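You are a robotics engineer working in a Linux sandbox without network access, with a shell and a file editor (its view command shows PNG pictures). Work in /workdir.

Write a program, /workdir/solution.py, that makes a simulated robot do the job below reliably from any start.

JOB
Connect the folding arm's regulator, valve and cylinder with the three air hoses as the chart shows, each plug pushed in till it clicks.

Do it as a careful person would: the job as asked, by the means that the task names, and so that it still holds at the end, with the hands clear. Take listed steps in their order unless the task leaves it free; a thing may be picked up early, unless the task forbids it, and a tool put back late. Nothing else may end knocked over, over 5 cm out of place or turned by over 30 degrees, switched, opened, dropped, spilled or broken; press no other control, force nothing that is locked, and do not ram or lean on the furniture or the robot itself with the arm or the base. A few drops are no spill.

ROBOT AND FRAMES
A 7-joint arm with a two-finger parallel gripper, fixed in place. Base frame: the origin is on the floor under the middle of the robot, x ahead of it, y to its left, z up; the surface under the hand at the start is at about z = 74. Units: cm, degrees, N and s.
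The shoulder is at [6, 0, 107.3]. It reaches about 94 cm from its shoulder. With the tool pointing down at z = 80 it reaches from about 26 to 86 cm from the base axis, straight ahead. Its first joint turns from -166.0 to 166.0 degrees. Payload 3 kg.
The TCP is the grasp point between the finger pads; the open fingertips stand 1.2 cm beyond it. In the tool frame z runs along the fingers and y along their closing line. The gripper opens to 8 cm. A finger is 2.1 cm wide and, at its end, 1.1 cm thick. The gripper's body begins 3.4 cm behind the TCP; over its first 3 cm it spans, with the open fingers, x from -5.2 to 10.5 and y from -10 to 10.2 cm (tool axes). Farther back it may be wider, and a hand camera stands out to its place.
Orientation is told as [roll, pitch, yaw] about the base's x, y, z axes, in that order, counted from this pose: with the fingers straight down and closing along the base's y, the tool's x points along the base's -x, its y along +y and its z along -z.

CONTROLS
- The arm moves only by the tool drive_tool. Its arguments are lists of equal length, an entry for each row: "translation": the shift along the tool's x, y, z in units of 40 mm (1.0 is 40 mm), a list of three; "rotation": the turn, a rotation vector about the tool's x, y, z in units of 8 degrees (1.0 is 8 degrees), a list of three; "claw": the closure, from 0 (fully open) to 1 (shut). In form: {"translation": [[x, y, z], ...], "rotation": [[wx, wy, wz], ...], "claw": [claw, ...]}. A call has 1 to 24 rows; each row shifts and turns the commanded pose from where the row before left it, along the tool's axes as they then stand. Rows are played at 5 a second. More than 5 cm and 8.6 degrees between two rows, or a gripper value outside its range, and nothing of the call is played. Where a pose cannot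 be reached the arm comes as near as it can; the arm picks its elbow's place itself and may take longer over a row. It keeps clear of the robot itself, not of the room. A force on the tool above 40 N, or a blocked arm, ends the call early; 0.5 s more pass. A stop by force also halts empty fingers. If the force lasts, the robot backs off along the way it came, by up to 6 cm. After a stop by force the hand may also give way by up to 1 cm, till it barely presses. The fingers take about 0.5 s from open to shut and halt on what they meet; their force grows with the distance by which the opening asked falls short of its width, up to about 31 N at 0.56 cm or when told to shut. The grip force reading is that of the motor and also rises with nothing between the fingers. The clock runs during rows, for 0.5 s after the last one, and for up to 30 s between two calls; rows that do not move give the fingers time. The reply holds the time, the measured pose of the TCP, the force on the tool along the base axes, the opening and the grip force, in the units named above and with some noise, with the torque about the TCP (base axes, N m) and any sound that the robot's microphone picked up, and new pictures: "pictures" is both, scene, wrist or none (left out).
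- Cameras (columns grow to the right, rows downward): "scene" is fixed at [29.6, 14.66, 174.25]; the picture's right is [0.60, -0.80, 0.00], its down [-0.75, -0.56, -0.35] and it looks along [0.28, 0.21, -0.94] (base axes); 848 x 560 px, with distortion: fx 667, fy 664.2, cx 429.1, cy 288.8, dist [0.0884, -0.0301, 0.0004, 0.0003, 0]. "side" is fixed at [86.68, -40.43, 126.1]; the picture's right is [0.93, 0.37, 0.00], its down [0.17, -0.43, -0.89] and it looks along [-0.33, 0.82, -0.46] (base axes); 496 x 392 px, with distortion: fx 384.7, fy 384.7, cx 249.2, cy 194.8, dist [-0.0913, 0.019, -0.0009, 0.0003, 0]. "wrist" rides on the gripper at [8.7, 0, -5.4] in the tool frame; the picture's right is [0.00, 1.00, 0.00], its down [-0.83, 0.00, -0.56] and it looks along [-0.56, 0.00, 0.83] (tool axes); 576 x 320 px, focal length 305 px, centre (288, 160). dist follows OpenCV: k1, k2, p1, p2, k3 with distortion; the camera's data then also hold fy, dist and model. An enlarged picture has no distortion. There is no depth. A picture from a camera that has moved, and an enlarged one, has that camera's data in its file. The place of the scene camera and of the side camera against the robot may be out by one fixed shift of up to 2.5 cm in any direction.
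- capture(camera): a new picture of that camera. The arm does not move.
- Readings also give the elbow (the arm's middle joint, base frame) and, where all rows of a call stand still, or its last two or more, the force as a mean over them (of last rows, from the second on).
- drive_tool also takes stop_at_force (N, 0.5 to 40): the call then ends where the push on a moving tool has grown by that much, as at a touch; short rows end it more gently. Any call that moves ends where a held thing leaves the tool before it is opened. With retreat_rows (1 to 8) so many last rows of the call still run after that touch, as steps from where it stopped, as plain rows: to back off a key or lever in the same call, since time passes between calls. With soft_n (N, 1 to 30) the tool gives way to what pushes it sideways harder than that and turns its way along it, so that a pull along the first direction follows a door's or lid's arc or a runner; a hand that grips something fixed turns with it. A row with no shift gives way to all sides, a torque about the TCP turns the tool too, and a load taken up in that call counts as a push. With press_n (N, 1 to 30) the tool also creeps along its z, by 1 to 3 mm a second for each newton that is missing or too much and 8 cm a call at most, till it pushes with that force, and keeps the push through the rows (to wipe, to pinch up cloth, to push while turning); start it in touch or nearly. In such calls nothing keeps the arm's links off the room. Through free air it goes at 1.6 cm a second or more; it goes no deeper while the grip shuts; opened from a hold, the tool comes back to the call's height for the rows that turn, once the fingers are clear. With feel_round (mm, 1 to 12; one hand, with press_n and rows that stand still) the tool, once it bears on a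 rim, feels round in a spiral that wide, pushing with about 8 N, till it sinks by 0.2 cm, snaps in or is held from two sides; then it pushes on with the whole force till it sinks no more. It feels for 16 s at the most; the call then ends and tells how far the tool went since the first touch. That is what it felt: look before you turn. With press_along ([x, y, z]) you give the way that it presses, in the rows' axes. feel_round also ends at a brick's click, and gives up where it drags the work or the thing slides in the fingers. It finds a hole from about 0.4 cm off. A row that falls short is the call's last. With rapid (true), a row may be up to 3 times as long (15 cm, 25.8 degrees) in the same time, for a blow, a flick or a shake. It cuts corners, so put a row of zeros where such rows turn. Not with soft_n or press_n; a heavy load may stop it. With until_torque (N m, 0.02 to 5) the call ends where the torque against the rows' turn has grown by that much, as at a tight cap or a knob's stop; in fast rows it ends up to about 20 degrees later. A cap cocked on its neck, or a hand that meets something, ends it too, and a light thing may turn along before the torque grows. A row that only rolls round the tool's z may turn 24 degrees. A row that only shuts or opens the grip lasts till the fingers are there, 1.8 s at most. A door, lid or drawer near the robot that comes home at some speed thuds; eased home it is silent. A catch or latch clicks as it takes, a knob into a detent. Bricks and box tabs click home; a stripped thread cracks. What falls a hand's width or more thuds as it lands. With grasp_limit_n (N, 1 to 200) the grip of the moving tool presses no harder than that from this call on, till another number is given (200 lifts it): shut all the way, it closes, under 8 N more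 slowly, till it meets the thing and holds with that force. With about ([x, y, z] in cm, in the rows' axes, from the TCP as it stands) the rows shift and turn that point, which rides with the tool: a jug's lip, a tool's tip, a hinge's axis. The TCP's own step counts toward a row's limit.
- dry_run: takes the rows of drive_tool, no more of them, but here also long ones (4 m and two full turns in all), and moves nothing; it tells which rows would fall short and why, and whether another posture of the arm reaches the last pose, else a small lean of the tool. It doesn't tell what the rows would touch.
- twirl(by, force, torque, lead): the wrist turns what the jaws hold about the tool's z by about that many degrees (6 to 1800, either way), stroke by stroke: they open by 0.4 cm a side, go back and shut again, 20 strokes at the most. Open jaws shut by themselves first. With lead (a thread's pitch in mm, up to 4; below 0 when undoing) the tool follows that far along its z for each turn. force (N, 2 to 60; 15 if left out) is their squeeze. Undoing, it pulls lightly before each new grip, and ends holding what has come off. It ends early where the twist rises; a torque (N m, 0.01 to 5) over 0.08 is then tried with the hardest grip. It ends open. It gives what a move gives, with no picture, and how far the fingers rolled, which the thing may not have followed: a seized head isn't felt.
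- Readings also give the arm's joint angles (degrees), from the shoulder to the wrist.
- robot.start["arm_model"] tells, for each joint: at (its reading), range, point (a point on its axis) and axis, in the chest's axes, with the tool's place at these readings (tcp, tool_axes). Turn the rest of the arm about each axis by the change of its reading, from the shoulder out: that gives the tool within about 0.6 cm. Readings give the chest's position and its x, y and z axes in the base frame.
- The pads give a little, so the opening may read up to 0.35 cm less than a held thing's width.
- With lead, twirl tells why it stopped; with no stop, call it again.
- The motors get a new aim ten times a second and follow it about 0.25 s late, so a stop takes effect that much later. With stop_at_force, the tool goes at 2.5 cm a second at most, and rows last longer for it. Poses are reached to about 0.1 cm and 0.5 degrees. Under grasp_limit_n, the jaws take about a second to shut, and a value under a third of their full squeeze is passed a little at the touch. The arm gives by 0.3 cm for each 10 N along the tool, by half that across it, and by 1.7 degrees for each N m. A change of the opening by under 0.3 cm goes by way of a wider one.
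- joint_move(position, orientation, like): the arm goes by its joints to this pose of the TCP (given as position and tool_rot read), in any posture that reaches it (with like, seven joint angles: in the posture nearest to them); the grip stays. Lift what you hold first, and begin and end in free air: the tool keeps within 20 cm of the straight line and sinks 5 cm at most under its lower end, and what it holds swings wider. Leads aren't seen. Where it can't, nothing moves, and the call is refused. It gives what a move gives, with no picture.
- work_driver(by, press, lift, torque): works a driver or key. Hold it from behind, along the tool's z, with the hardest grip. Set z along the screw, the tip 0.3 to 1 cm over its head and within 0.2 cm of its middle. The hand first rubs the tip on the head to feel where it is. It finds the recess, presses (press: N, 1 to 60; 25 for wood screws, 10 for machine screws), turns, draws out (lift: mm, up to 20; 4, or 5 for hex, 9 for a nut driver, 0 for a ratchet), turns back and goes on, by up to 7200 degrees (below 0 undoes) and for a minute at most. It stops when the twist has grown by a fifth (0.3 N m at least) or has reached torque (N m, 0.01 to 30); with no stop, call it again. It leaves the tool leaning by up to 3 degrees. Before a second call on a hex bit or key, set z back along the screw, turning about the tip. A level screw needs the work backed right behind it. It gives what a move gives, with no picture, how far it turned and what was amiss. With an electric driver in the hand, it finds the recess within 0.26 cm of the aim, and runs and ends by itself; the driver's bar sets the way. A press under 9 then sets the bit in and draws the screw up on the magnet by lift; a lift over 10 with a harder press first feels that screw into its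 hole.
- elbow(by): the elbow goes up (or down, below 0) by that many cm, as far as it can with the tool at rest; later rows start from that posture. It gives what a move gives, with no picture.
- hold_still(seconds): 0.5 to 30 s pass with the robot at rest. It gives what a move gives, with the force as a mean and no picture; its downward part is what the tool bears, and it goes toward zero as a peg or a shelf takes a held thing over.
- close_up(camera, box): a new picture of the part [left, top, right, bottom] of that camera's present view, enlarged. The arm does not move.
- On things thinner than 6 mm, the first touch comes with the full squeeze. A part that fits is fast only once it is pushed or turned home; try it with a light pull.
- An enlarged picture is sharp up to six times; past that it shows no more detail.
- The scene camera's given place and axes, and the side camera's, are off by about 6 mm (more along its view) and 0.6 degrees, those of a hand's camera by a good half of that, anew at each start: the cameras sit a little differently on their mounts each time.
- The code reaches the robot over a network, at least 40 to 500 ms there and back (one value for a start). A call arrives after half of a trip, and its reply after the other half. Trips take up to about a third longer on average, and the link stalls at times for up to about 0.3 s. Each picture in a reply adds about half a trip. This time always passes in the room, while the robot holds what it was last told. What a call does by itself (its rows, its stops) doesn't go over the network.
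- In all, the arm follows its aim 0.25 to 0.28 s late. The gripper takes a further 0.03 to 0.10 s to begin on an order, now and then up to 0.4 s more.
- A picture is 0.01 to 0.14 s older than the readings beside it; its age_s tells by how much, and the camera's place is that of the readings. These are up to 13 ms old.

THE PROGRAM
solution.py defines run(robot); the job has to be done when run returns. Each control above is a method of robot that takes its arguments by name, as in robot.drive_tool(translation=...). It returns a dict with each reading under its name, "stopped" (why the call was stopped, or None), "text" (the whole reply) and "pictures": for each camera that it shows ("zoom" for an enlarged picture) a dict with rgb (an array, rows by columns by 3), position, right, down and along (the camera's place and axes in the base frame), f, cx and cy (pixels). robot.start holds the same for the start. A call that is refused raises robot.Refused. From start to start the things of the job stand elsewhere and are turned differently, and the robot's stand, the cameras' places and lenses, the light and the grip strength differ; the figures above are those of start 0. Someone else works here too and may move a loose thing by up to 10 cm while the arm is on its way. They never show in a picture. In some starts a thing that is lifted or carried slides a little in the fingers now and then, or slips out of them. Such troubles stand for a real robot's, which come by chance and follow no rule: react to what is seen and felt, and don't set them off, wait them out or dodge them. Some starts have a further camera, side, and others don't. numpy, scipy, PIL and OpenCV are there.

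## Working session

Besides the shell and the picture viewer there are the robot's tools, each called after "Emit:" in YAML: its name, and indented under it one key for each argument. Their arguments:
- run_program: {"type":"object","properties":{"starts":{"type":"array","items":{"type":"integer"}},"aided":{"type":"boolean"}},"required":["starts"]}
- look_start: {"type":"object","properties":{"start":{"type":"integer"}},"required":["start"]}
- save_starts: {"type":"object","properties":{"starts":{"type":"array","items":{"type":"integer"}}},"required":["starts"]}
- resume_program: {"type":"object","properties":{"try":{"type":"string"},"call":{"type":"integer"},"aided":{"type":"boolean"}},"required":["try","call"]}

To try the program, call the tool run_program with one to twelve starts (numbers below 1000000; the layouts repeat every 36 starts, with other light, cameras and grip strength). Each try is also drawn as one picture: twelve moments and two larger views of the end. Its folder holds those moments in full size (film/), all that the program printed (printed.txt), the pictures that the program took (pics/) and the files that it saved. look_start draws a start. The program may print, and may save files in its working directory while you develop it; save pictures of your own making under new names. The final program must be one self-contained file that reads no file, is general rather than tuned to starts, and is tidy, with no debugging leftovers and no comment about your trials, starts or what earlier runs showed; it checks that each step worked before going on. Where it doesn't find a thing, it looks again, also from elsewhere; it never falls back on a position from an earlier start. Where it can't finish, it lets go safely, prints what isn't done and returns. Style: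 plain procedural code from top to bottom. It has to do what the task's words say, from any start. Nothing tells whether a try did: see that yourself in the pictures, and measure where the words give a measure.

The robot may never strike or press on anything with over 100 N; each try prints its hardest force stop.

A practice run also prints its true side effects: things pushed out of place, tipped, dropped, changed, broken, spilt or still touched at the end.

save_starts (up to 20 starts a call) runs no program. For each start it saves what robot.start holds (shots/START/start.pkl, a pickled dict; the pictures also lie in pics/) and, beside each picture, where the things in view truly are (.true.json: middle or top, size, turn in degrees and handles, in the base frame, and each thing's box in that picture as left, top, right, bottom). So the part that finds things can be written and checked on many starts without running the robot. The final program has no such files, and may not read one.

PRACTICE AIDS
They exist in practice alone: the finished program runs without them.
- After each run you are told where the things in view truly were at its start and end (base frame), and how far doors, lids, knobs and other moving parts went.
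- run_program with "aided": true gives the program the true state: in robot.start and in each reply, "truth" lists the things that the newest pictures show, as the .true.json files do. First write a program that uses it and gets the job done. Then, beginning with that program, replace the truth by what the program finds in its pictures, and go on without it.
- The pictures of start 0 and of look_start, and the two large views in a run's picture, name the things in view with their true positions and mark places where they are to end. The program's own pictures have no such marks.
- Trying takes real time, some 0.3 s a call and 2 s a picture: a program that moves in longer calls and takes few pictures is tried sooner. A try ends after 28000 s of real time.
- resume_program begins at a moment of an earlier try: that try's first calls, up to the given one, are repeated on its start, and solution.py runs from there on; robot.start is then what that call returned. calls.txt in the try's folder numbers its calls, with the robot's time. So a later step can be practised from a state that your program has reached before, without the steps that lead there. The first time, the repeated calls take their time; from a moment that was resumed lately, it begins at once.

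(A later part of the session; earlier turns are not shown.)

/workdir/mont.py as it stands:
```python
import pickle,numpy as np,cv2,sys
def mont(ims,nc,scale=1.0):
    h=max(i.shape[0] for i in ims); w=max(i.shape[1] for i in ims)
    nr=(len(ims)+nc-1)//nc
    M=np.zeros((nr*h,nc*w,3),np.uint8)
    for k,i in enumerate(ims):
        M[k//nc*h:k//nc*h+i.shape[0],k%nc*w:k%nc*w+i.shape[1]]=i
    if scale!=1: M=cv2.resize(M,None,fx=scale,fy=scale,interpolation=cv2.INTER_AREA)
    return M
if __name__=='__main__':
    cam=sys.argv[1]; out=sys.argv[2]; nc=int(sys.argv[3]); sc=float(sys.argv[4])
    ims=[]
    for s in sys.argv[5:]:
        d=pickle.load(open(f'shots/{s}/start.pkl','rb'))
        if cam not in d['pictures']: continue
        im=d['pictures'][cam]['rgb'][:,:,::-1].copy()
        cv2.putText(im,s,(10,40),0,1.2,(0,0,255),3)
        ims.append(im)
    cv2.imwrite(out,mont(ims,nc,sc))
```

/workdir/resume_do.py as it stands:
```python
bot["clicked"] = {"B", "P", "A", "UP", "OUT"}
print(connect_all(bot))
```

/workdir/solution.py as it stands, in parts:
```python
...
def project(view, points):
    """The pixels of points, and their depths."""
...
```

Emit:
run_program:
  starts: [33,69,105,30]
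  aided: true

```text
start 33: the program ran to its end; ended at 1382 s after 577 calls; force stops 0; side effects: none; picture: runs/031_start33/film.png
truly, at the start (base frame, cm): blue air hose middle [29.2, 43.1, 74.5]; blue hose plug middle [22.6, 56.7, 74.7], turned -15.0 degrees; blue hose plug middle [41.1, 53.1, 74.8], turned -11.0 degrees; red air hose middle [58.7, 6.9, 74.4]; red hose plug middle [58.8, 22.5, 74.7], turned -40.0 degrees; red hose plug middle [74.1, 9.6, 74.7], turned -40.0 degrees; yellow air hose middle [37.8, 36.8, 74.6]; yellow hose plug middle [47.9, 47.4, 74.7], turned -89.0 degrees; yellow hose plug middle [51.5, 27.7, 74.7], turned -88.0 degrees
truly, at the end (base frame, cm): blue air hose middle [42.2, 45.1, 77.3]; blue hose plug middle [41.0, 59.3, 79.2], turned -44.0 degrees; blue hose plug middle [49.4, 50.8, 79.2], turned -43.0 degrees; red air hose middle [50.4, 36.2, 77.1]; red hose plug middle [63.9, 36.4, 79.2], turned -46.0 degrees; red hose plug middle [55.8, 44.4, 79.2], turned -44.0 degrees; yellow air hose middle [61.2, 32.6, 80.9]; yellow hose plug middle [52.6, 47.7, 79.2], turned -45.0 degrees; yellow hose plug middle [73.1, 27.1, 79.1], turned 135.0 degrees; hose chart middle [82.5, 59.7, 87.3], turned -45.0 degrees
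B: the fingers did not get hold of the plug
B: its plug is pushed home
   drag [-7.1  3.8  3.5 23.9  5.   0. ] [-12.5   6.3   3.5  23.9   5.    0. ] 1.6 0.8
P: its plug is drawn into the open
   drag [-11.7   6.4   2.3  32.8   5.    0. ] [-20.8   8.6   2.3  -3.2   5.    0. ] 1.6 0.53
P: its plug is drawn into the open
   feel [ 0.15 -0.14 -0.01 -1.41 -2.8   4.  ] snap it sank and bears agai
P: its plug is pushed home
OUT: its plug is pushed home
DOWN: its plug is pushed home
A: its plug is pushed home
No plug to work on is in sight; looking from elsewhere.
No plug to work on is in sight; looking from elsewhere.
   drag [-25.9   0.9   2.8  14.7 -15.    0. ] [-14.3 -17.7   2.8 -45.3 -15.    0. ] 1.6 0.03
UP: its plug is drawn into the open
No plug to work on is in sight; looking from elsewhere.
No plug to work on is in sight; looking from elsewhere.
   drag [-22.6  -3.5   5.1  28.5   5.    0. ] [-13.8 -22.3   5.1 -31.5   5.    0. ] 1.6 0.13
UP: its hose did not come all the way
No plug to work on is in sight; looking from elsewhere.
No plug to work on is in sight; looking from elsewhere.
   drag [-28.7  -6.    2.    3.4 -15.    0. ] [-14.9 -24.4   2.  -56.6 -15.    0. ] 1.6 -0.11
UP: its hose did not come all the way
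   drag [-27.7 -24.6   1.5  19.1   5.    0. ] [-17.  -22.1   1.5 -40.9   5.    0. ] 2.4 0.79
UP: its plug is drawn into the open
   drag [-20.7 -21.9   1.5  11.3   5.    0. ] [-10.7 -27.9   1.5 -48.7   5.    0. ] 1.6 0.47
UP: its plug is drawn into the open
   drag [-13.6 -27.7   1.5   6.2   5.    0. ] [-17.  -22.7   1.5 -53.8   5.    0. ] 2.4 0.74
UP: its plug is drawn into the open
UP: its plug is pushed home
   stop: 11: the force on the tool changed b [ -5.2 -27.2  10.9 -47.8  19.8   0.6] goal [  -8.   -28.    11.  -140.    19.6    0.7]
OUT 0.02 P 0.01 B 0.15 A 0.0 DOWN 0.0 UP 0.08
B: its plug is pushed home
OUT 0.02 P 0.02 B 0.0 A 0.0 DOWN 0.0 UP 0.07
UP: its plug is pushed home
OUT 0.02 P 0.01 B 0.0 A 0.0 DOWN 0.0 UP 0.0
All six plugs have clicked and sit in their ports.

start 69: the program ran to its end; ended at 1112 s after 440 calls; force stops 0; side effects: none; picture: runs/031_start69/film.png
truly, at the start (base frame, cm): blue air hose middle [29.2, 43.1, 74.5]; blue hose plug middle [22.6, 56.7, 74.7], turned -15.0 degrees; blue hose plug middle [41.1, 53.1, 74.8], turned -11.0 degrees; red air hose middle [58.7, 6.9, 74.4]; red hose plug middle [58.8, 22.5, 74.7], turned -40.0 degrees; red hose plug middle [74.1, 9.6, 74.7], turned -40.0 degrees; yellow air hose middle [37.8, 36.8, 74.6]; yellow hose plug middle [47.9, 47.4, 74.7], turned -89.0 degrees; yellow hose plug middle [51.5, 27.7, 74.7], turned -88.0 degrees
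truly, at the end (base frame, cm): blue air hose middle [38.6, 45.6, 76.6]; blue hose plug middle [40.9, 59.3, 79.2], turned -45.0 degrees; blue hose plug middle [49.4, 50.8, 79.2], turned -44.0 degrees; red air hose middle [51.4, 31.8, 76.6]; red hose plug middle [55.7, 44.5, 79.2], turned -45.0 degrees; red hose plug middle [63.9, 36.3, 79.2], turned -44.0 degrees; yellow air hose middle [55.1, 30.4, 77.7]; yellow hose plug middle [52.6, 47.7, 79.2], turned -45.0 degrees; yellow hose plug middle [73.0, 27.1, 79.2], turned -46.0 degrees; hose chart middle [82.5, 59.7, 87.3], turned -45.0 degrees
   stop: 2: the held thing left the tool; th [ -5.2   3.5   4.8 -43.7  22.1   0. ] goal [-3.8  0.   6.3  0.  22.4  0. ]
B: the plug slipped out of the fingers
   stop: 2: the held thing left the tool; th [ -5.    3.6   4.6 -42.   22.2   0.1] goal [-3.8  0.   6.2  0.  22.3  0. ]
B: the plug slipped out of the fingers
   drag [ -4.6   3.    1.7 -41.3  25.    0. ] [-17.    0.5   1.7   0.   25.    0. ] 2.4 0.67
B: the fingers did not get hold of its hose
B: the fingers did not get hold of the plug
B: the fingers did not get hold of the plug
   drag [ -4.6   3.    1.7 -41.2  25.    0. ] [-9.  -2.   1.7  0.  25.   0. ] 2.4 0.69
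B: the fingers did not get hold of its hose
A: its plug is pushed home
UP: its plug is pushed home
   drag [-9.5 -1.1  1.7 43.9 25.   0. ] [-14.    7.3   1.7   1.4  25.    0. ] 1.6 0.65
P: its hose did not come all the way
   drag [-11.8   4.1   2.5   9.6  25.    0. ] [-21.9   9.1   2.5   9.6  25.    0. ] 1.6 0.26
P: its plug is drawn into the open
P: its plug is pushed home
OUT: its plug is pushed home
DOWN: its plug is pushed home
   drag [-13.7  -0.7   2.1   8.2  25.    0. ] [-15.1 -13.2   2.1   8.2  25.    0. ] 1.6 -2.93
B: its plug is drawn into the open
   drag [-22.1  -6.2   1.6  46.6 -15.    0. ] [-18.   -7.3   1.6  -3.9 -15.    0. ] 1.6 0.05
B: its plug is drawn into the open
   feel [-0.2   0.06 -0.09  0.21 -0.4  -0.5 ]  
   feel [ 0.11  0.06 -0.11 -0.29  0.7  -0.2 ] snap it sank and bears agai
B: its plug is pushed home
OUT 0.03 P 0.01 B 0.0 A 0.02 DOWN 0.01 UP 0.01
All six plugs have clicked and sit in their ports.

start 105: the program ran to its end; ended at 653 s after 255 calls; force stops 0; side effects: none; picture: runs/031_start105/film.png
truly, at the start (base frame, cm): blue air hose middle [29.2, 43.1, 74.5]; blue hose plug middle [22.6, 56.7, 74.7], turned -15.0 degrees; blue hose plug middle [41.1, 53.0, 74.8], turned -11.0 degrees; red air hose middle [58.7, 6.9, 74.4]; red hose plug middle [58.8, 22.5, 74.7], turned -40.0 degrees; red hose plug middle [74.1, 9.6, 74.7], turned -40.0 degrees; yellow air hose middle [37.8, 36.8, 74.6]; yellow hose plug middle [47.9, 47.4, 74.7], turned -89.0 degrees; yellow hose plug middle [51.5, 27.7, 74.7], turned -88.0 degrees
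truly, at the end (base frame, cm): blue air hose middle [40.4, 44.8, 76.8]; blue hose plug middle [41.0, 59.3, 79.2], turned -45.0 degrees; blue hose plug middle [49.5, 50.8, 79.2], turned -44.0 degrees; red air hose middle [51.2, 31.9, 77.0]; red hose plug middle [55.8, 44.5, 79.2], turned -45.0 degrees; red hose plug middle [63.9, 36.3, 79.2], turned -45.0 degrees; yellow air hose middle [54.9, 30.9, 77.2]; yellow hose plug middle [52.6, 47.6, 79.2], turned -45.0 degrees; yellow hose plug middle [73.1, 27.2, 79.2], turned -46.0 degrees; hose chart middle [82.5, 59.7, 87.3], turned -45.0 degrees
B: its plug is pushed home
A: its plug is pushed home
   drag [-7.2  3.9  3.5 24.8  5.   0. ] [-12.5   6.4   3.5  24.8   5.    0. ] 1.6 0.8
P: its plug is drawn into the open
   drag [-11.7   6.7   2.3  36.4   5.    0. ] [-20.8   8.9   2.3   0.5   5.    0. ] 1.6 0.52
P: its plug is drawn into the open
P: its plug is pushed home
UP: its plug is pushed home
OUT: its plug is pushed home
DOWN: its plug is pushed home
OUT -0.0 P 0.0 B 0.0 A 0.0 DOWN 0.0 UP 0.02
All six plugs have clicked and sit in their ports.

start 30: the program ran to its end; ended at 678 s after 245 calls; force stops 0; side effects: none; picture: runs/031_start30/film.png
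truly, at the start (base frame, cm): blue air hose middle [34.1, 60.3, 74.4]; blue hose plug middle [45.1, 71.3, 74.7], turned -85.0 degrees; blue hose plug middle [46.9, 51.4, 74.7], turned -85.0 degrees; red air hose middle [73.0, -0.2, 74.4]; red hose plug middle [68.7, 14.8, 74.7], turned -24.0 degrees; red hose plug middle [87.0, 6.7, 74.7], turned -24.0 degrees; yellow air hose middle [49.1, 30.5, 74.4]; yellow hose plug middle [57.6, 43.6, 74.7], turned -73.0 degrees; yellow hose plug middle [63.5, 24.5, 74.7], turned -73.0 degrees
truly, at the end (base frame, cm): blue air hose middle [50.7, 42.3, 77.4]; blue hose plug middle [60.0, 47.3, 79.2], turned -46.0 degrees; blue hose plug middle [51.6, 55.8, 79.2], turned -44.0 degrees; red air hose middle [61.9, 28.4, 76.8]; red hose plug middle [66.4, 40.9, 79.2], turned -45.0 degrees; red hose plug middle [74.5, 32.8, 79.2], turned -45.0 degrees; yellow air hose middle [66.2, 26.5, 77.0]; yellow hose plug middle [63.2, 44.1, 79.1], turned -44.0 degrees; yellow hose plug middle [83.7, 23.6, 79.2], turned -46.0 degrees; hose chart middle [94.0, 54.1, 87.3], turned -45.0 degrees
B: its plug is pushed home
   feel [ 0.04  0.02  0.59  0.75 -2.3   0.3 ] snap it sank and bears agai
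UP: its plug is pushed home
   stop: 3: the held thing left the tool; th [-18.7 -25.1   6.5  20.6  21.8   0. ] goal [-3.8 -4.5  6.1  0.  21.8  0. ]
A: the plug slipped out of the fingers
A: its plug is pushed home
OUT: its plug is pushed home
DOWN: its plug is pushed home
No plug to work on is in sight; looking from elsewhere.
P: its plug is pushed home
OUT 0.01 P 0.01 B 0.0 A 0.0 DOWN 0.0 UP 0.0
All six plugs have clicked and sit in their ports.
```

```bash
cd /workdir; python3 vs.py 031_start33 3 1 2 3 4 5 6 7 8; grep -v "^   mv\|^  port" runs/031_start33/notes.txt | cut -c1-170 | head -90
```

```text
rough rail 0.47 [52.  48.7  0. ] 45.0
plate 0.52 [ 0.55 -1.78  0.  ] 0.5
ports [ 0.246  0.617  0.06  -0.486  0.348  0.152 -0.085  0.15   0.123  0.33 ] 32 0.223
ports [ 0.245  0.617  0.059 -0.486  0.35   0.151 -0.084  0.152  0.119  0.328] 32 0.217
ports [ 0.246  0.617  0.059 -0.486  0.35   0.151 -0.084  0.152  0.12   0.329] 32 0.218
   unwound [109.8, 12.7, -55.4, 124.5, 13.9, 44.0, 0.3] [66.0, -2.0, -10.2, 113.5, -0.3, 68.5, 11.0] None
  cand blue [-5.  12.2  0.8] [-5.46 11.8   0.72 36.28 -0.72] [0.15 0.13 0.08 0.12]
  cand blue [-15.8  27.8   0.4] [-16.02  27.47   0.69  32.59  -0.  ] [0.14 0.15 0.16]
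  cand yellow [-4.8  3.2  0.8] [ -4.79   3.26   0.69 -43.69   0.  ] [0.06 0.05 0.07 0.13]
  cand yellow [-16.  -13.2   0.8] [-16.11 -13.26   0.68 -42.87   0.  ] [0.08 0.12 0.05 0.06]
  cand red [-15.  -22.2   0.8] [-14.67 -22.26   0.71   5.09   0.56] [0.09 0.08 0.07 0.05]
  cand red [-12.8 -42.2   0.4] [-13.07 -42.14   0.77   6.76   3.09] [0.09 0.1  0.05]
^ survey 1 t 54.7 [45.3, 22.9, 2.4, 86.5, -1.0, 70.9, -87.1]
round 1 OUT(-16,27,33|0.6,30,3.2) P(-5,12,36|-9.0,22,3.2) B(-5,3,-44|0.6,22,3.2) UP(-16,-13,-43|0.6,20,3.2) A(-15,-22,5|0.6,22,3.2) DOWN(-13,-42,7|0.6,20,3.2)
   hover [ -4.76   3.26   0.69 -43.67  -0.25] [0.07 0.05 0.07 0.13 0.06] [ -4.73   3.24   0.64 -44.01   0.  ]
   stop: 8: the force on the tool changed by [ -5.1   3.6   2.2 -43.2  22.2   0.2] goal [ -5.2   3.6   1.7 -43.7  22.    0. ]
   down [ 0.03 -0.02  0.45  0.46  0.2   0.2 ]
B: the fingers did not get hold of the plug
  cand blue [-5.2 12.   0.8] [-5.51 11.8   0.73 35.98 -1.2 ] [0.14 0.13 0.08 0.12]
  cand blue [-16.   27.5   0.8] [-16.06  27.47   0.69  32.08   0.05] [0.12 0.15 0.13]
  cand yellow [-5.   3.5  0.8] [ -4.82   3.27   0.72 -43.62  -0.8 ] [0.07 0.06 0.07 0.13]
  cand yellow [-16.2 -13.    0.4] [-16.14 -13.22   0.67 -43.35  -0.  ] [0.1  0.11 0.07 0.07]
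  cand red [-14.8 -22.2   0.8] [-14.68 -22.23   0.69   4.65  -0.01] [0.09 0.08 0.07 0.05]
  cand red [-13.2 -42.2   0.8] [-13.09 -42.12   0.87   5.55   1.61] [0.47 0.09 0.07]
^ survey 2 t 105.3 [45.5, 23.5, 2.1, 85.7, -1.0, 71.0, -87.3]
round 2 OUT(-16,27,32|0.6,30,3.2) P(-6,12,36|-9.0,22,3.2) B(-5,3,-44|0.6,22,3.2) UP(-16,-13,-43|0.6,20,3.2) DOWN(-15,-22,5|0.6,20,3.2)
   hover [ -4.77   3.26   0.71 -43.83  -0.89] [0.07 0.04 0.08 0.14 0.06] [ -4.73   3.24   0.64 -44.01   0.  ]
   stop: 8: the force on the tool changed by [ -5.3   3.7   1.9 -43.6  22.2  -0. ] goal [ -5.2   3.6   1.7 -43.8  22.    0. ]
   down [-0.1   0.02  0.15  0.22  0.2  -0.  ]
   gap 1.57
   stop: 14: the force on the tool changed b [-1.9 -0.   6.3 -0.3 22.1  0.3] goal [-1.2  0.   6.3  0.  22.2  0. ]
   push [ 0.06 -0.03 -0.   -0.31 -0.1   0.3 ] snap
B: its plug is pushed home
  cand blue [-16.   27.2   0.8] [-15.92  27.27   0.69  45.12  -0.  ] [0.12 0.14 0.14]
  cand blue [-3.   5.5  1.2] [ -3.59   5.29   1.21  22.3  -22.56] [0.19 0.12 0.1  0.09]
  cand yellow [-17.  -17.5   0.8] [-16.96 -17.54   0.68 -30.62  -0.  ] [0.09 0.1  0.06 0.07]
  cand red [-14.8 -22.2   0.8] [-14.67 -22.24   0.69   4.96   0.  ] [0.08 0.07 0.07 0.06]
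  cand red [-13.5 -42.2   1.2] [-13.08 -42.13   0.87   2.78  -7.2 ] [0.59 0.1  0.09]
^ survey 3 t 169.8 [23.6, 26.1, 29.4, 85.6, -13.0, 71.5, -80.5]
round 3 OUT(-16,27,45|0.6,30,3.2P) P(-4,5,22|-9.0,22,3.2P) UP(-17,-18,-31|0.6,20,3.2) DOWN(-15,-22,5|0.6,20,3.2)
   drag [-7.1  3.8  3.5 23.9  5.   0. ] [-12.5   6.3   3.5  23.9   5.    0. ] 1.6 0.8
   unwound [23.6, 26.1, 29.4, 85.6, -13.0, 71.5, -80.5] [47.4, -3.7, 0.3, 115.4, 0.1, 68.1, 2.7] None
   down [-0.02  0.02  0.05  0.43 -0.1   0.  ]
   gap 0.5
P: its plug is drawn into the open
  cand blue [-16.   26.5   0.8] [-16.07  26.47   0.7   38.4    0.43] [0.13 0.14 0.14]
  cand blue [-8.2  8.8  1.2] [-8.56  8.54  0.91 36.08 -9.25] [0.15 0.13 0.08 0.12]
  cand yellow [-16.8 -17.8   0.8] [-16.92 -17.62   0.68 -33.2    0.04] [0.1  0.11 0.06 0.06]
  cand red [-14.8 -22.2   0.8] [-14.68 -22.24   0.69   4.9    0.  ] [0.09 0.08 0.07 0.05]
  cand red [-13.8 -42.2   1.2] [-13.09 -42.12   0.85   5.    -0.74] [0.62 0.09 0.08]
^ survey 4 t 232.5 [38.5, 23.4, 10.5, 86.5, -4.4, 70.3, -85.4]
round 4 OUT(-16,26,38|0.6,30,3.2) P(-9,9,36|-9.0,22,3.2) UP(-17,-18,-33|0.6,20,3.2) DOWN(-15,-22,5|0.6,20,3.2)
   drag [-11.7   6.4   2.3  32.8   5.    0. ] [-20.8   8.6   2.3  -3.2   5.    0. ] 1.6 0.53
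   down [-0.03  0.   -0.09  0.15 -0.1  -0.3 ]
   gap 0.44
P: its plug is drawn into the open
  cand blue [-17.2  10.8   0.8] [-17.57  10.57   0.82  36.67  -3.21] [0.11 0.14 0.08 0.1 ]
  cand blue [-20.8  20.5   0.8] [-20.78  20.59   0.7   10.92  -0.26] [0.1  0.1  0.12 0.21]
  cand yellow [-29.5 -13.    0.8] [-29.66 -12.77   0.69 -69.35  -0.01] [0.07 0.08 0.06]
  cand red [-14.8 -22.2   0.8] [-14.68 -22.24   0.69   4.89  -0.  ] [0.08 0.08 0.08 0.05]
  cand red [-12.8 -42.    1.2] [-13.06 -42.13   0.85   2.72  -6.39] [0.56 0.1  0.09]
^ survey 5 t 293.0 [45.3, 23.2, 2.0, 86.5, -0.8, 70.0, -87.8]
round 5 OUT(-21,21,11|-0.3,30,3.2) P(-18,11,37|0.6,22,3.2) UP(-30,-13,-69|-0.4,6,3.2) DOWN(-15,-22,5|0.6,20,3.2)
   hover [-17.57  10.58   0.83  36.17  -5.73] [0.1  0.14 0.08 0.11 0.1 ] [-17.62  10.48   0.84  35.99  -6.  ]
   down [ 0.07  0.07  0.02 -0.09  0.4  -0.1 ]
   gap 1.53
   stop: 12: the force on the tool changed b [-2.2  4.5  6.2 -0.  22.4 -0.1] goal [-1.   4.5  6.1  0.  22.4  0. ]
   push [-0.37 -0.03  0.08 -0.01  0.   -0.1 ] 
   feel [ 0.15 -0.14 -0.01 -1.41 -2.8   4.  ] snap it sank and bears agai
P: its plug is pushed home
   unwound [80.0, 23.6, -33.6, 106.2, 16.0, 49.6, -4.4] [59.7, -3.3, -9.2, 115.0, -0.7, 68.3, 5.9] None
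  cand blue [-22.2  24.8   0.8] [-22.22  24.75   0.7   54.52   0.73] [0.15 0.08 0.14]
  cand red [-14.8 -22.2   0.8] [-14.69 -22.24   0.69   5.     0.  ] [0.08 0.08 0.07 0.05]
  cand red [-13.5 -42.2   1.2] [-13.09 -42.1    0.94   7.71   5.29] [0.59 0.09 0.09]
^ survey 6 t 375.7 [42.4, 23.3, 5.7, 86.1, -2.1, 70.7, -86.5]
round 6 OUT(-22,25,55|0.6,30,3.2) DOWN(-15,-22,5|0.6,20,3.2)
   hover [-22.23  24.8    0.68  53.98   0.  ] [0.18 0.07 0.14 0.12] [-22.24  24.72   0.64  52.99   0.  ]
   down [-0.03 -0.02  0.03  0.1   0.1  -0.  ]
   gap 1.52
   stop: 14: the force on the tool changed b [-1.8 16.5  6.3 -0.3 29.2 -0.1] goal [-1.1 16.5  6.2  0.  29.8  0. ]
   push [ 0.15 -0.02  0.06 -0.31 -0.6  -0.1 ] snap
OUT: its plug is pushed home
   unwound [105.8, 32.7, -39.3, 105.3, 130.0, -7.7, -98.0] [76.9, 0.3, -15.6, 110.9, 0.1, 68.8, 16.2] None
  cand red [-14.8 -22.2   0.8] [-14.69 -22.24   0.69   5.06   0.  ] [0.08 0.07 0.08 0.05]
  cand red [-12.8 -42.    1.2] [-13.11 -42.12   0.9    2.82  -5.76] [0.55 0.09 0.08]
^ survey 7 t 450.7 [50.3, 23.3, -3.9, 86.3, 1.7, 70.4, -88.9]
round 7 DOWN(-15,-22,5|0.6,20,3.2)
   hover [-14.67 -22.21   0.71   4.94  -0.49] [0.08 0.09 0.06 0.05 0.07] [-14.69 -22.23   0.64   4.99   0.  ]
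   down [ 0.02  0.04 -0.03 -0.16  0.2   0.1 ]
   gap 1.55
```

View /workdir/v/a.png

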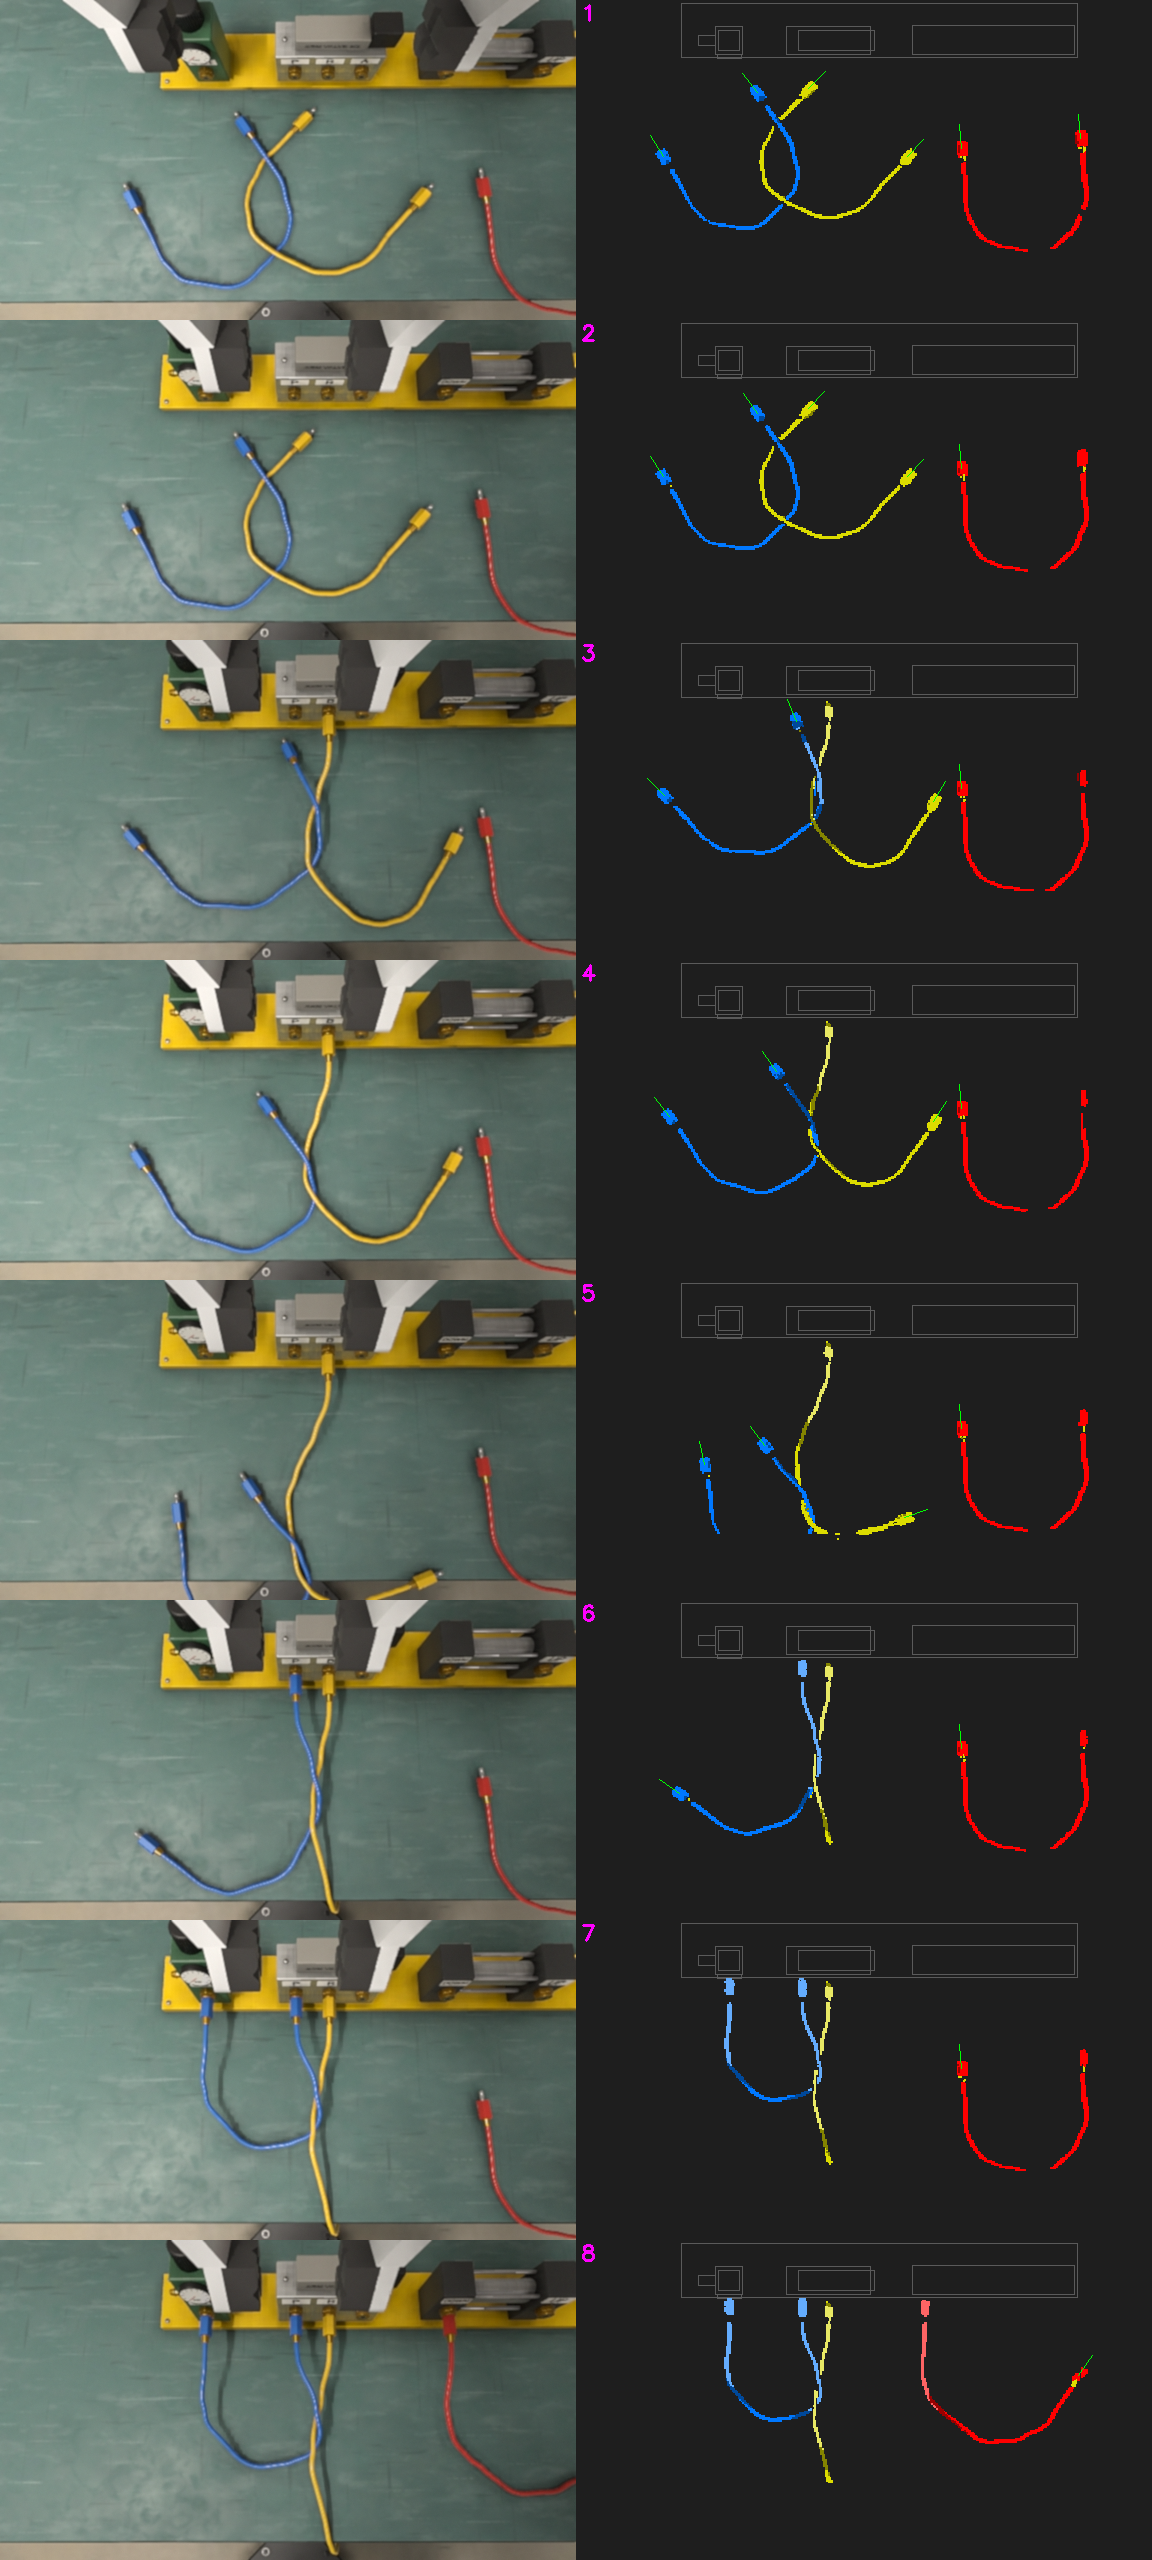

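```bash
cd /workdir; grep -v "^  port\|^  cand" runs/031_start69/notes.txt | awk '/^   mv/{ if ($0 ~ /mv \[ *-?[0-9.]+ +-?[0-9.]+ +[0-9]\.[0-9]* /) print; next} {print}' | cut -c1-150 | sed -n 8,62p; echo; grep -A12 "drag \[-22.6\|drag \[-28.7" runs/031_start33/notes.txt | grep -v "^  port" | cut -c1-150 | grep -v "3[0-9]\.[0-9] "
```

```text
   mv [ -5.2   3.9   7.9 -44.2  22.1  -0. ] [78.0, 35.9, -27.3, 119.3, -9.6, 15.6, 65.2] [0.0, 0.2, -0.3] 3.18 
   hover [ -4.85   3.32   0.71 -43.77  -0.93] [0.07 0.07 0.07 0.09 0.07] [ -4.76   3.33   0.68 -43.99   0.  ]
   mv [ -5.3   3.7   3.6 -44.1  22.   -0.1] [76.3, 41.8, -25.7, 117.5, -8.6, 11.6, 65.8] [0.7, 0.6, 0.9] 3.18 
   mv [ -5.3   3.7   1.9 -43.6  22.4   0.3] [75.7, 44.2, -25.1, 116.9, -8.5, 9.2, 65.8] [-0.1, 0.5, 0.1] 3.18 
   stop: 8: the force on the tool changed by [ -5.3   3.7   1.9 -43.6  22.4   0.3] goal [ -5.3   3.7   1.7 -43.8  22.    0. ]
   down [-0.04 -0.03  0.16  0.19  0.4   0.3 ]
   gap 1.55
   mv [ -5.2   3.5   4.8 -43.7  22.1   0. ] [76.3, 40.1, -26.0, 118.1, -8.9, 12.3, 64.9] [-0.6, -0.6, 0.4] 0.0 
   stop: 2: the held thing left the tool; th [ -5.2   3.5   4.8 -43.7  22.1   0. ] goal [-3.8  0.   6.3  0.  22.4  0. ]
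   mv [ -6.3   4.5   8.4 -43.7  22.1   0. ] [79.9, 34.2, -28.5, 121.6, -10.3, 15.2, 65.8] [0.0, -0.3, 0.3] 1.01 
B: the plug slipped out of the fingers
^ survey 2 t 110.0 [50.9, 23.4, -4.7, 86.1, 1.8, 70.5, -88.9]
round 2 OUT(-16,27,29|0.6,30,3.2) P(-6,12,35|0.6,30,3.2) B(-5,3,-41|0.6,22,3.2) UP(-16,-13,-43|0.6,20,3.2) A(-15,-22,4|0.6,22,3.2) DOWN(-13,-42,4|0.6,
   mv [ -5.2   3.6   7.7 -41.4  22.1   0. ] [78.0, 36.2, -27.6, 119.9, -7.3, 13.7, 60.3] [0.1, 0.9, -0.7] 3.18 
   hover [ -4.71   3.16   0.71 -41.5   -0.74] [0.07 0.07 0.08 0.09 0.07] [ -4.62   3.19   0.68 -41.99   0.  ]
   mv [ -5.    3.5   3.5 -41.4  21.7   0. ] [75.6, 41.9, -25.1, 117.5, -6.0, 10.5, 60.4] [-0.5, 0.4, -0.2] 3.18 
   mv [ -5.1   3.6   1.8 -41.5  22.2   0.1] [75.8, 44.5, -25.1, 116.9, -5.8, 8.5, 61.3] [0.4, 0.4, 0.2] 3.18 
   down [0.01 0.03 0.12 0.02 0.2  0.1 ]
   gap 1.56
   mv [ -5.    3.6   4.6 -42.   22.2   0.1] [76.9, 40.7, -26.4, 118.1, -6.1, 11.1, 61.1] [0.0, 0.0, -0.1] 0.0 
   stop: 2: the held thing left the tool; th [ -5.    3.6   4.6 -42.   22.2   0.1] goal [-3.8  0.   6.2  0.  22.3  0. ]
   mv [ -6.2   4.6   8.2 -41.9  22.2   0.1] [80.8, 34.8, -29.2, 121.8, -7.5, 13.9, 62.0] [0.4, 1.1, 0.4] 1.0 
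B: the plug slipped out of the fingers
^ survey 3 t 165.9 [51.1, 23.2, -5.0, 87.1, 2.4, 70.1, -89.3]
round 3 OUT(-16,28,30|0.6,30,3.2) P(-6,11,33|0.6,22,3.2) B(-5,3,-41|0.6,22,3.2) UP(-16,-13,-43|0.6,20,3.2) A(-15,-22,5|0.6,22,3.2) DOWN(-13,-42,4|0.6,
   drag [ -4.6   3.    1.7 -41.3  25.    0. ] [-17.    0.5   1.7   0.   25.    0. ] 2.4 0.67
   mv [ -4.5   3.    7.7 -41.2  25.4  -0.2] [81.5, 38.4, -31.6, 119.5, -7.5, 11.4, 61.7] [0.0, 0.1, 0.5] 2.43 
   mv [ -4.4   3.1   3.6 -41.5  25.    0.7] [78.8, 43.9, -28.7, 117.5, -6.1, 7.4, 62.1] [-1.6, -0.7, 2.1] 2.43 
   mv [ -4.6   3.    3.5 -41.4  25.1  -0.1] [79.5, 44.1, -29.3, 117.5, -6.2, 7.9, 62.5] [-0.6, 0.4, 0.3] 2.43 
   mv [ -4.6   3.1   3.2 -41.4  25.3   0.3] [79.5, 44.5, -29.2, 117.6, -6.1, 7.1, 62.7] [0.1, -0.2, -0.1] 2.43 
   stop: 3: the force on the tool changed by [ -4.6   3.1   3.2 -41.4  25.3   0.3] goal [ -4.6   3.    1.7 -41.3  25.    0. ]
   down [ 0.01  0.12  1.46 -0.1   0.3   0.3 ]
   mv [ -4.6   3.1   7.2 -41.1  24.7  -0.3] [80.7, 38.7, -30.7, 119.2, -7.1, 11.6, 61.3] [-0.3, -0.5, -0.3] 2.43 
B: the fingers did not get hold of its hose
^ survey 4 t 218.3 [52.3, 22.8, -6.9, 76.6, 2.7, 80.8, -89.4]
round 4 OUT(-16,28,31|0.6,30,3.2P) P(-6,11,33|0.6,22,3.2P) B(-5,3,-41|0.6,22,3.2) UP(-16,-13,-44|0.6,20,3.2) DOWN(-15,-22,5|0.6,20,3.2)
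   mv [ -5.1   3.5   7.7 -41.4  21.9   0.1] [77.2, 36.2, -27.0, 119.5, -7.5, 13.9, 60.3] [0.5, -0.8, -1.4] 3.2 
   hover [ -4.54   3.02   0.68 -41.01  -0.  ] [0.08 0.08 0.09 0.1  0.1  0.09 0.08] [ -4.48   3.04   0.68 -40.99   0.  ]
   mv [ -4.9   3.3   3.5 -41.5  22.4   0. ] [76.0, 42.3, -25.7, 117.3, -6.7, 10.1, 61.3] [-1.2, -0.6, -0.4] 3.2 
   mv [ -4.9   3.4   2.6 -40.7  22.3   0.1] [75.3, 43.4, -25.0, 117.1, -6.7, 8.8, 60.8] [-0.8, 0.8, 0.9] 3.2 
   stop: 7: the force on the tool changed by [ -4.9   3.4   2.6 -40.7  22.3   0.1] goal [ -5.    3.4   1.7 -41.   22.    0. ]
   down [ 0.02 -0.02  0.88  0.32  0.3   0.1 ]
   mv [ -4.9   3.3   6.5 -40.5  21.8  -0.4] [76.2, 37.8, -26.1, 118.7, -7.5, 13.2, 59.6] [-0.3, 0.0, -0.6] 3.2 
B: the fingers did not get hold of the plug
^ survey 5 t 270.7 [50.3, 22.7, -3.8, 76.8, 1.4, 80.5, -88.5]
round 5 OUT(-16,28,31|0.6,30,3.2P) P(-5,11,34|0.5,22,3.2P) B(-5,3,-41|0.6,22,3.2) UP(-16,-13,-43|0.6,20,3.2) DOWN(-15,-22,5|0.6,20,3.2)
   mv [ -5.    3.5   7.6 -41.   22.    0.2] [75.2, 35.9, -25.3, 119.3, -10.7, 13.6, 62.1] [0.6, 0.5, -1.3] 3.2 
   hover [ -4.53   3.02   0.69 -40.81   0.  ] [0.07 0.09 0.08 0.08 0.1  0.08 0.07] [ -4.48   3.04   0.68 -40.99   0.  ]
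   mv [ -4.9   3.3   3.5 -40.6  22.    0.2] [73.6, 41.5, -23.8, 117.5, -10.0, 9.9, 62.4] [0.2, 0.5, 0.3] 3.2 
   mv [ -5.    3.5   2.3 -40.6  22.1  -0.1] [73.9, 43.4, -23.9, 116.9, -9.8, 9.1, 63.1] [-0.8, -0.4, 0.8] 3.2 
   stop: 8: the force on the tool changed by [ -5.    3.5   2.3 -40.6  22.1  -0.1] goal [ -4.9   3.4   1.7 -40.8  22.    0. ]
   down [-0.1   0.07  0.57  0.23  0.1  -0.1 ]
   mv [ -4.9   3.4   6.2 -40.6  22.   -0.2] [74.9, 37.8, -25.0, 118.7, -10.4, 12.7, 62.0] [0.8, 0.1, -0.4] 3.2 
B: the fingers did not get hold of the plug
^ survey 6 t 323.1 [49.1, 21.9, -2.4, 78.2, 1.1, 79.8, -88.2]

   mv [-22.8  -3.5  17.   28.5   5.    0. ] [52.5, -1.7, -11.2, 149.4, 5.0, 28.2, -36.6] [-0.2, 0.0, 0.1] 1.62 
   mv [-22.5  -3.4  11.1  28.5   5.    0. ] [57.0, 8.5, -14.0, 148.9, 14.2, 19.1, -43.5] [-0.3, -0.1, 0.4] 1.62 
   mv [-22.7  -3.5   6.9  28.5   5.    0. ] [53.3, 15.7, -8.8, 147.9, 21.5, 13.2, -49.5] [0.4, -0.1, 0.8] 1.62 
   mv [-22.6  -3.5   5.1  28.5   5.    0. ] [51.0, 19.1, -6.1, 146.8, 24.0, 10.7, -51.6] [0.9, 0.3, 0.6] 1.62 
   down [ 0.01  0.01 -0.04 -0.04 -0.    0.  ]
   gap 0.53
   mv [-18.6 -11.9   7.    1.6   4.8   0.1] [51.4, 21.5, -16.2, 138.2, 23.0, 17.7, -31.9] [-1.1, 0.7, 0.4] 0.54 
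   mv [-16.9 -14.9   7.   -9.2   4.8   0.5] [51.9, 24.6, -19.5, 133.5, 25.7, 20.2, -25.4] [-2.0, 5.7, -0.2] 0.54 
   mv [-17.  -14.9   5.1  -9.8   5.2   0.1] [50.3, 27.3, -17.3, 133.0, 27.7, 17.4, -26.2] [-2.8, 7.2, -0.8] 0.54 
   mv [-17.4 -15.    9.  -10.    4.6   0.4] [53.4, 21.2, -21.8, 134.9, 22.3, 22.2, -22.1] [-0.6, 2.9, -0.7] 2.95 
UP: its hose did not come all the way
--
   drag [-28.7  -6.    2.    3.4 -15.    0. ] [-14.9 -24.4   2.  -56.6 -15.    0. ] 1.6 -0.11
   mv [-28.6  -6.1  14.    3.1 -15.   -0.4] [48.9, 1.6, -10.7, 146.9, -3.7, 46.3, -7.0] [0.0, 0.7, -0.1] 1.66 
   mv [-28.6  -5.9   8.    3.6 -14.8   0.2] [51.8, 11.1, -13.0, 147.1, 0.2, 36.8, -10.0] [-0.4, 0.1, 0.5] 1.66 
   mv [-28.7  -6.1   3.9   3.6 -14.8   0.2] [50.5, 18.3, -11.3, 146.1, 2.6, 30.7, -11.7] [0.6, -0.6, -0.6] 1.66 
   mv [-28.8  -6.1   2.1   3.  -15.4  -0. ] [50.0, 21.6, -10.6, 145.0, 3.5, 29.0, -11.6] [-0.3, 0.1, -0.2] 1.66 
   down [-0.06 -0.04  0.08 -0.37 -0.4  -0.  ]
   gap 0.48
   mv [-22.7 -14.    4.  -22.5 -15.3   0.2] [43.9, 26.5, -14.6, 130.7, 13.7, 39.7, -4.2] [-0.6, 0.1, 0.3] 0.48 
   mv [-15.8 -22.5   3.9 -51.6 -15.7   0.1] [36.4, 37.3, -16.2, 110.9, 23.1, 49.4, 11.2] [-1.9, 3.5, 0.1] 0.48 
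   stop: 24: the force on the tool changed b [-15.8 -22.5   3.9 -51.6 -15.7   0.1] goal [-14.9 -24.4   4.  -56.6 -15.    0. ]
   mv [-15.9 -22.6   2.1 -52.  -15.    0.4] [35.8, 39.3, -15.4, 111.0, 24.3, 46.7, 10.6] [-4.3, 4.8, 2.1] 0.48 
   mv [-15.9 -22.8   6.1 -52.3 -15.    0.2] [36.5, 34.4, -16.7, 112.2, 22.0, 50.2, 12.3] [-1.6, 2.1, -0.3] 2.9 
   mv [-15.4 -23.6   9.9 -52.4 -15.1   0.3] [36.4, 31.0, -17.8, 110.9, 19.9, 54.7, 13.6] [-0.4, 1.6, 0.2] 2.9 
```

```bash
cd /workdir; grep "cand blue\|^round" runs/031_start30/notes.txt | cut -c1-150 | head -20; python3 - <<'E'
import pickle, numpy as np, cv2
from mont import mont
import solution as S
ims=[]
d=pickle.load(open('runs/031_start33/scene03.pkl','rb'))
for k in (0,):
    v=d['views'][k]; im=v['rgb'][:,:,::-1].copy(); u=S.project(v,np.array([-13.1,-42.1,.7]))[0]; cv2.circle(im,tuple(int(a) for a in u),14,(255,0,255),1); ims.append(im)
d=pickle.load(open('runs/031_start30/scene01.pkl','rb'))
for k in (0,2,3,4,5):
    v=d['views'][k]; im=v['rgb'][:,:,::-1].copy(); u=S.project(v,np.array([-6.5,12,.7]))[0]; cv2.circle(im,tuple(int(a) for a in u),20,(255,0,255),1); ims.append(im)
cv2.imwrite('v/a.png',mont(ims,2,1))
E
```

```text
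  cand blue [-7.5 16.5  1.2] [ -7.69  16.78   0.81 -40.19  -0.98] [0.06 0.07 0.08 0.14]
round 1 OUT(-8,17,-40|0.6,30,3.2) B(-6,4,-28|0.6,22,3.2) UP(-15,-14,-27|0.6,20,3.2) A(-18,-25,21|0.6,22,3.2) DOWN(-11,-43,23|0.6,20,3.2)
  cand blue [-7.5 16.8  0.8] [ -7.66  16.78   0.79 -39.92  -0.57] [0.05 0.07 0.09 0.15]
  cand blue [ 4.2 32.   1.6] [  4.96  32.16   0.94 -29.85 -10.38] [0.08 0.08 0.45]
round 2 OUT(-8,17,-40|0.6,30,3.2) UP(-14,-18,-20|0.6,20,3.2) DOWN(-18,-25,21|0.6,20,3.2)
  cand blue [-7.5 16.8  0.8] [ -7.67  16.78   0.8  -38.96  -1.06] [0.06 0.07 0.09 0.13]
  cand blue [ 4.2 32.   1.6] [  5.06  32.18   0.84 -32.8   -6.44] [0.05 0.08 0.48]
round 3 OUT(-8,17,-39|0.6,30,3.2) A(-18,-25,21|0.6,22,3.2) DOWN(-11,-43,26|0.6,20,3.2)
  cand blue [-7.5 16.8  0.8] [ -7.65  16.79   0.78 -39.07  -1.59] [0.06 0.07 0.09 0.14]
round 4 OUT(-8,17,-39|0.6,30,3.2) A(-18,-25,22|0.6,22,3.2) DOWN(-11,-43,26|0.6,20,3.2)
  cand blue [-7.5 16.8  0.8] [ -7.64  16.79   0.74 -39.27  -1.01] [0.05 0.07 0.09 0.16]
round 5 OUT(-8,17,-39|0.6,30,3.2) DOWN(-12,-35,-47|0.6,20,3.2)
round 6 DOWN(-12,-35,-47|0.6,20,3.2)
round 7
  cand blue [ 5.  31.8  0.8] [  4.63  31.83   0.84 -11.62  -6.13] [0.12 0.11 0.1 ]
round 8 P(5,32,-12|0.6,30,3.2)
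```

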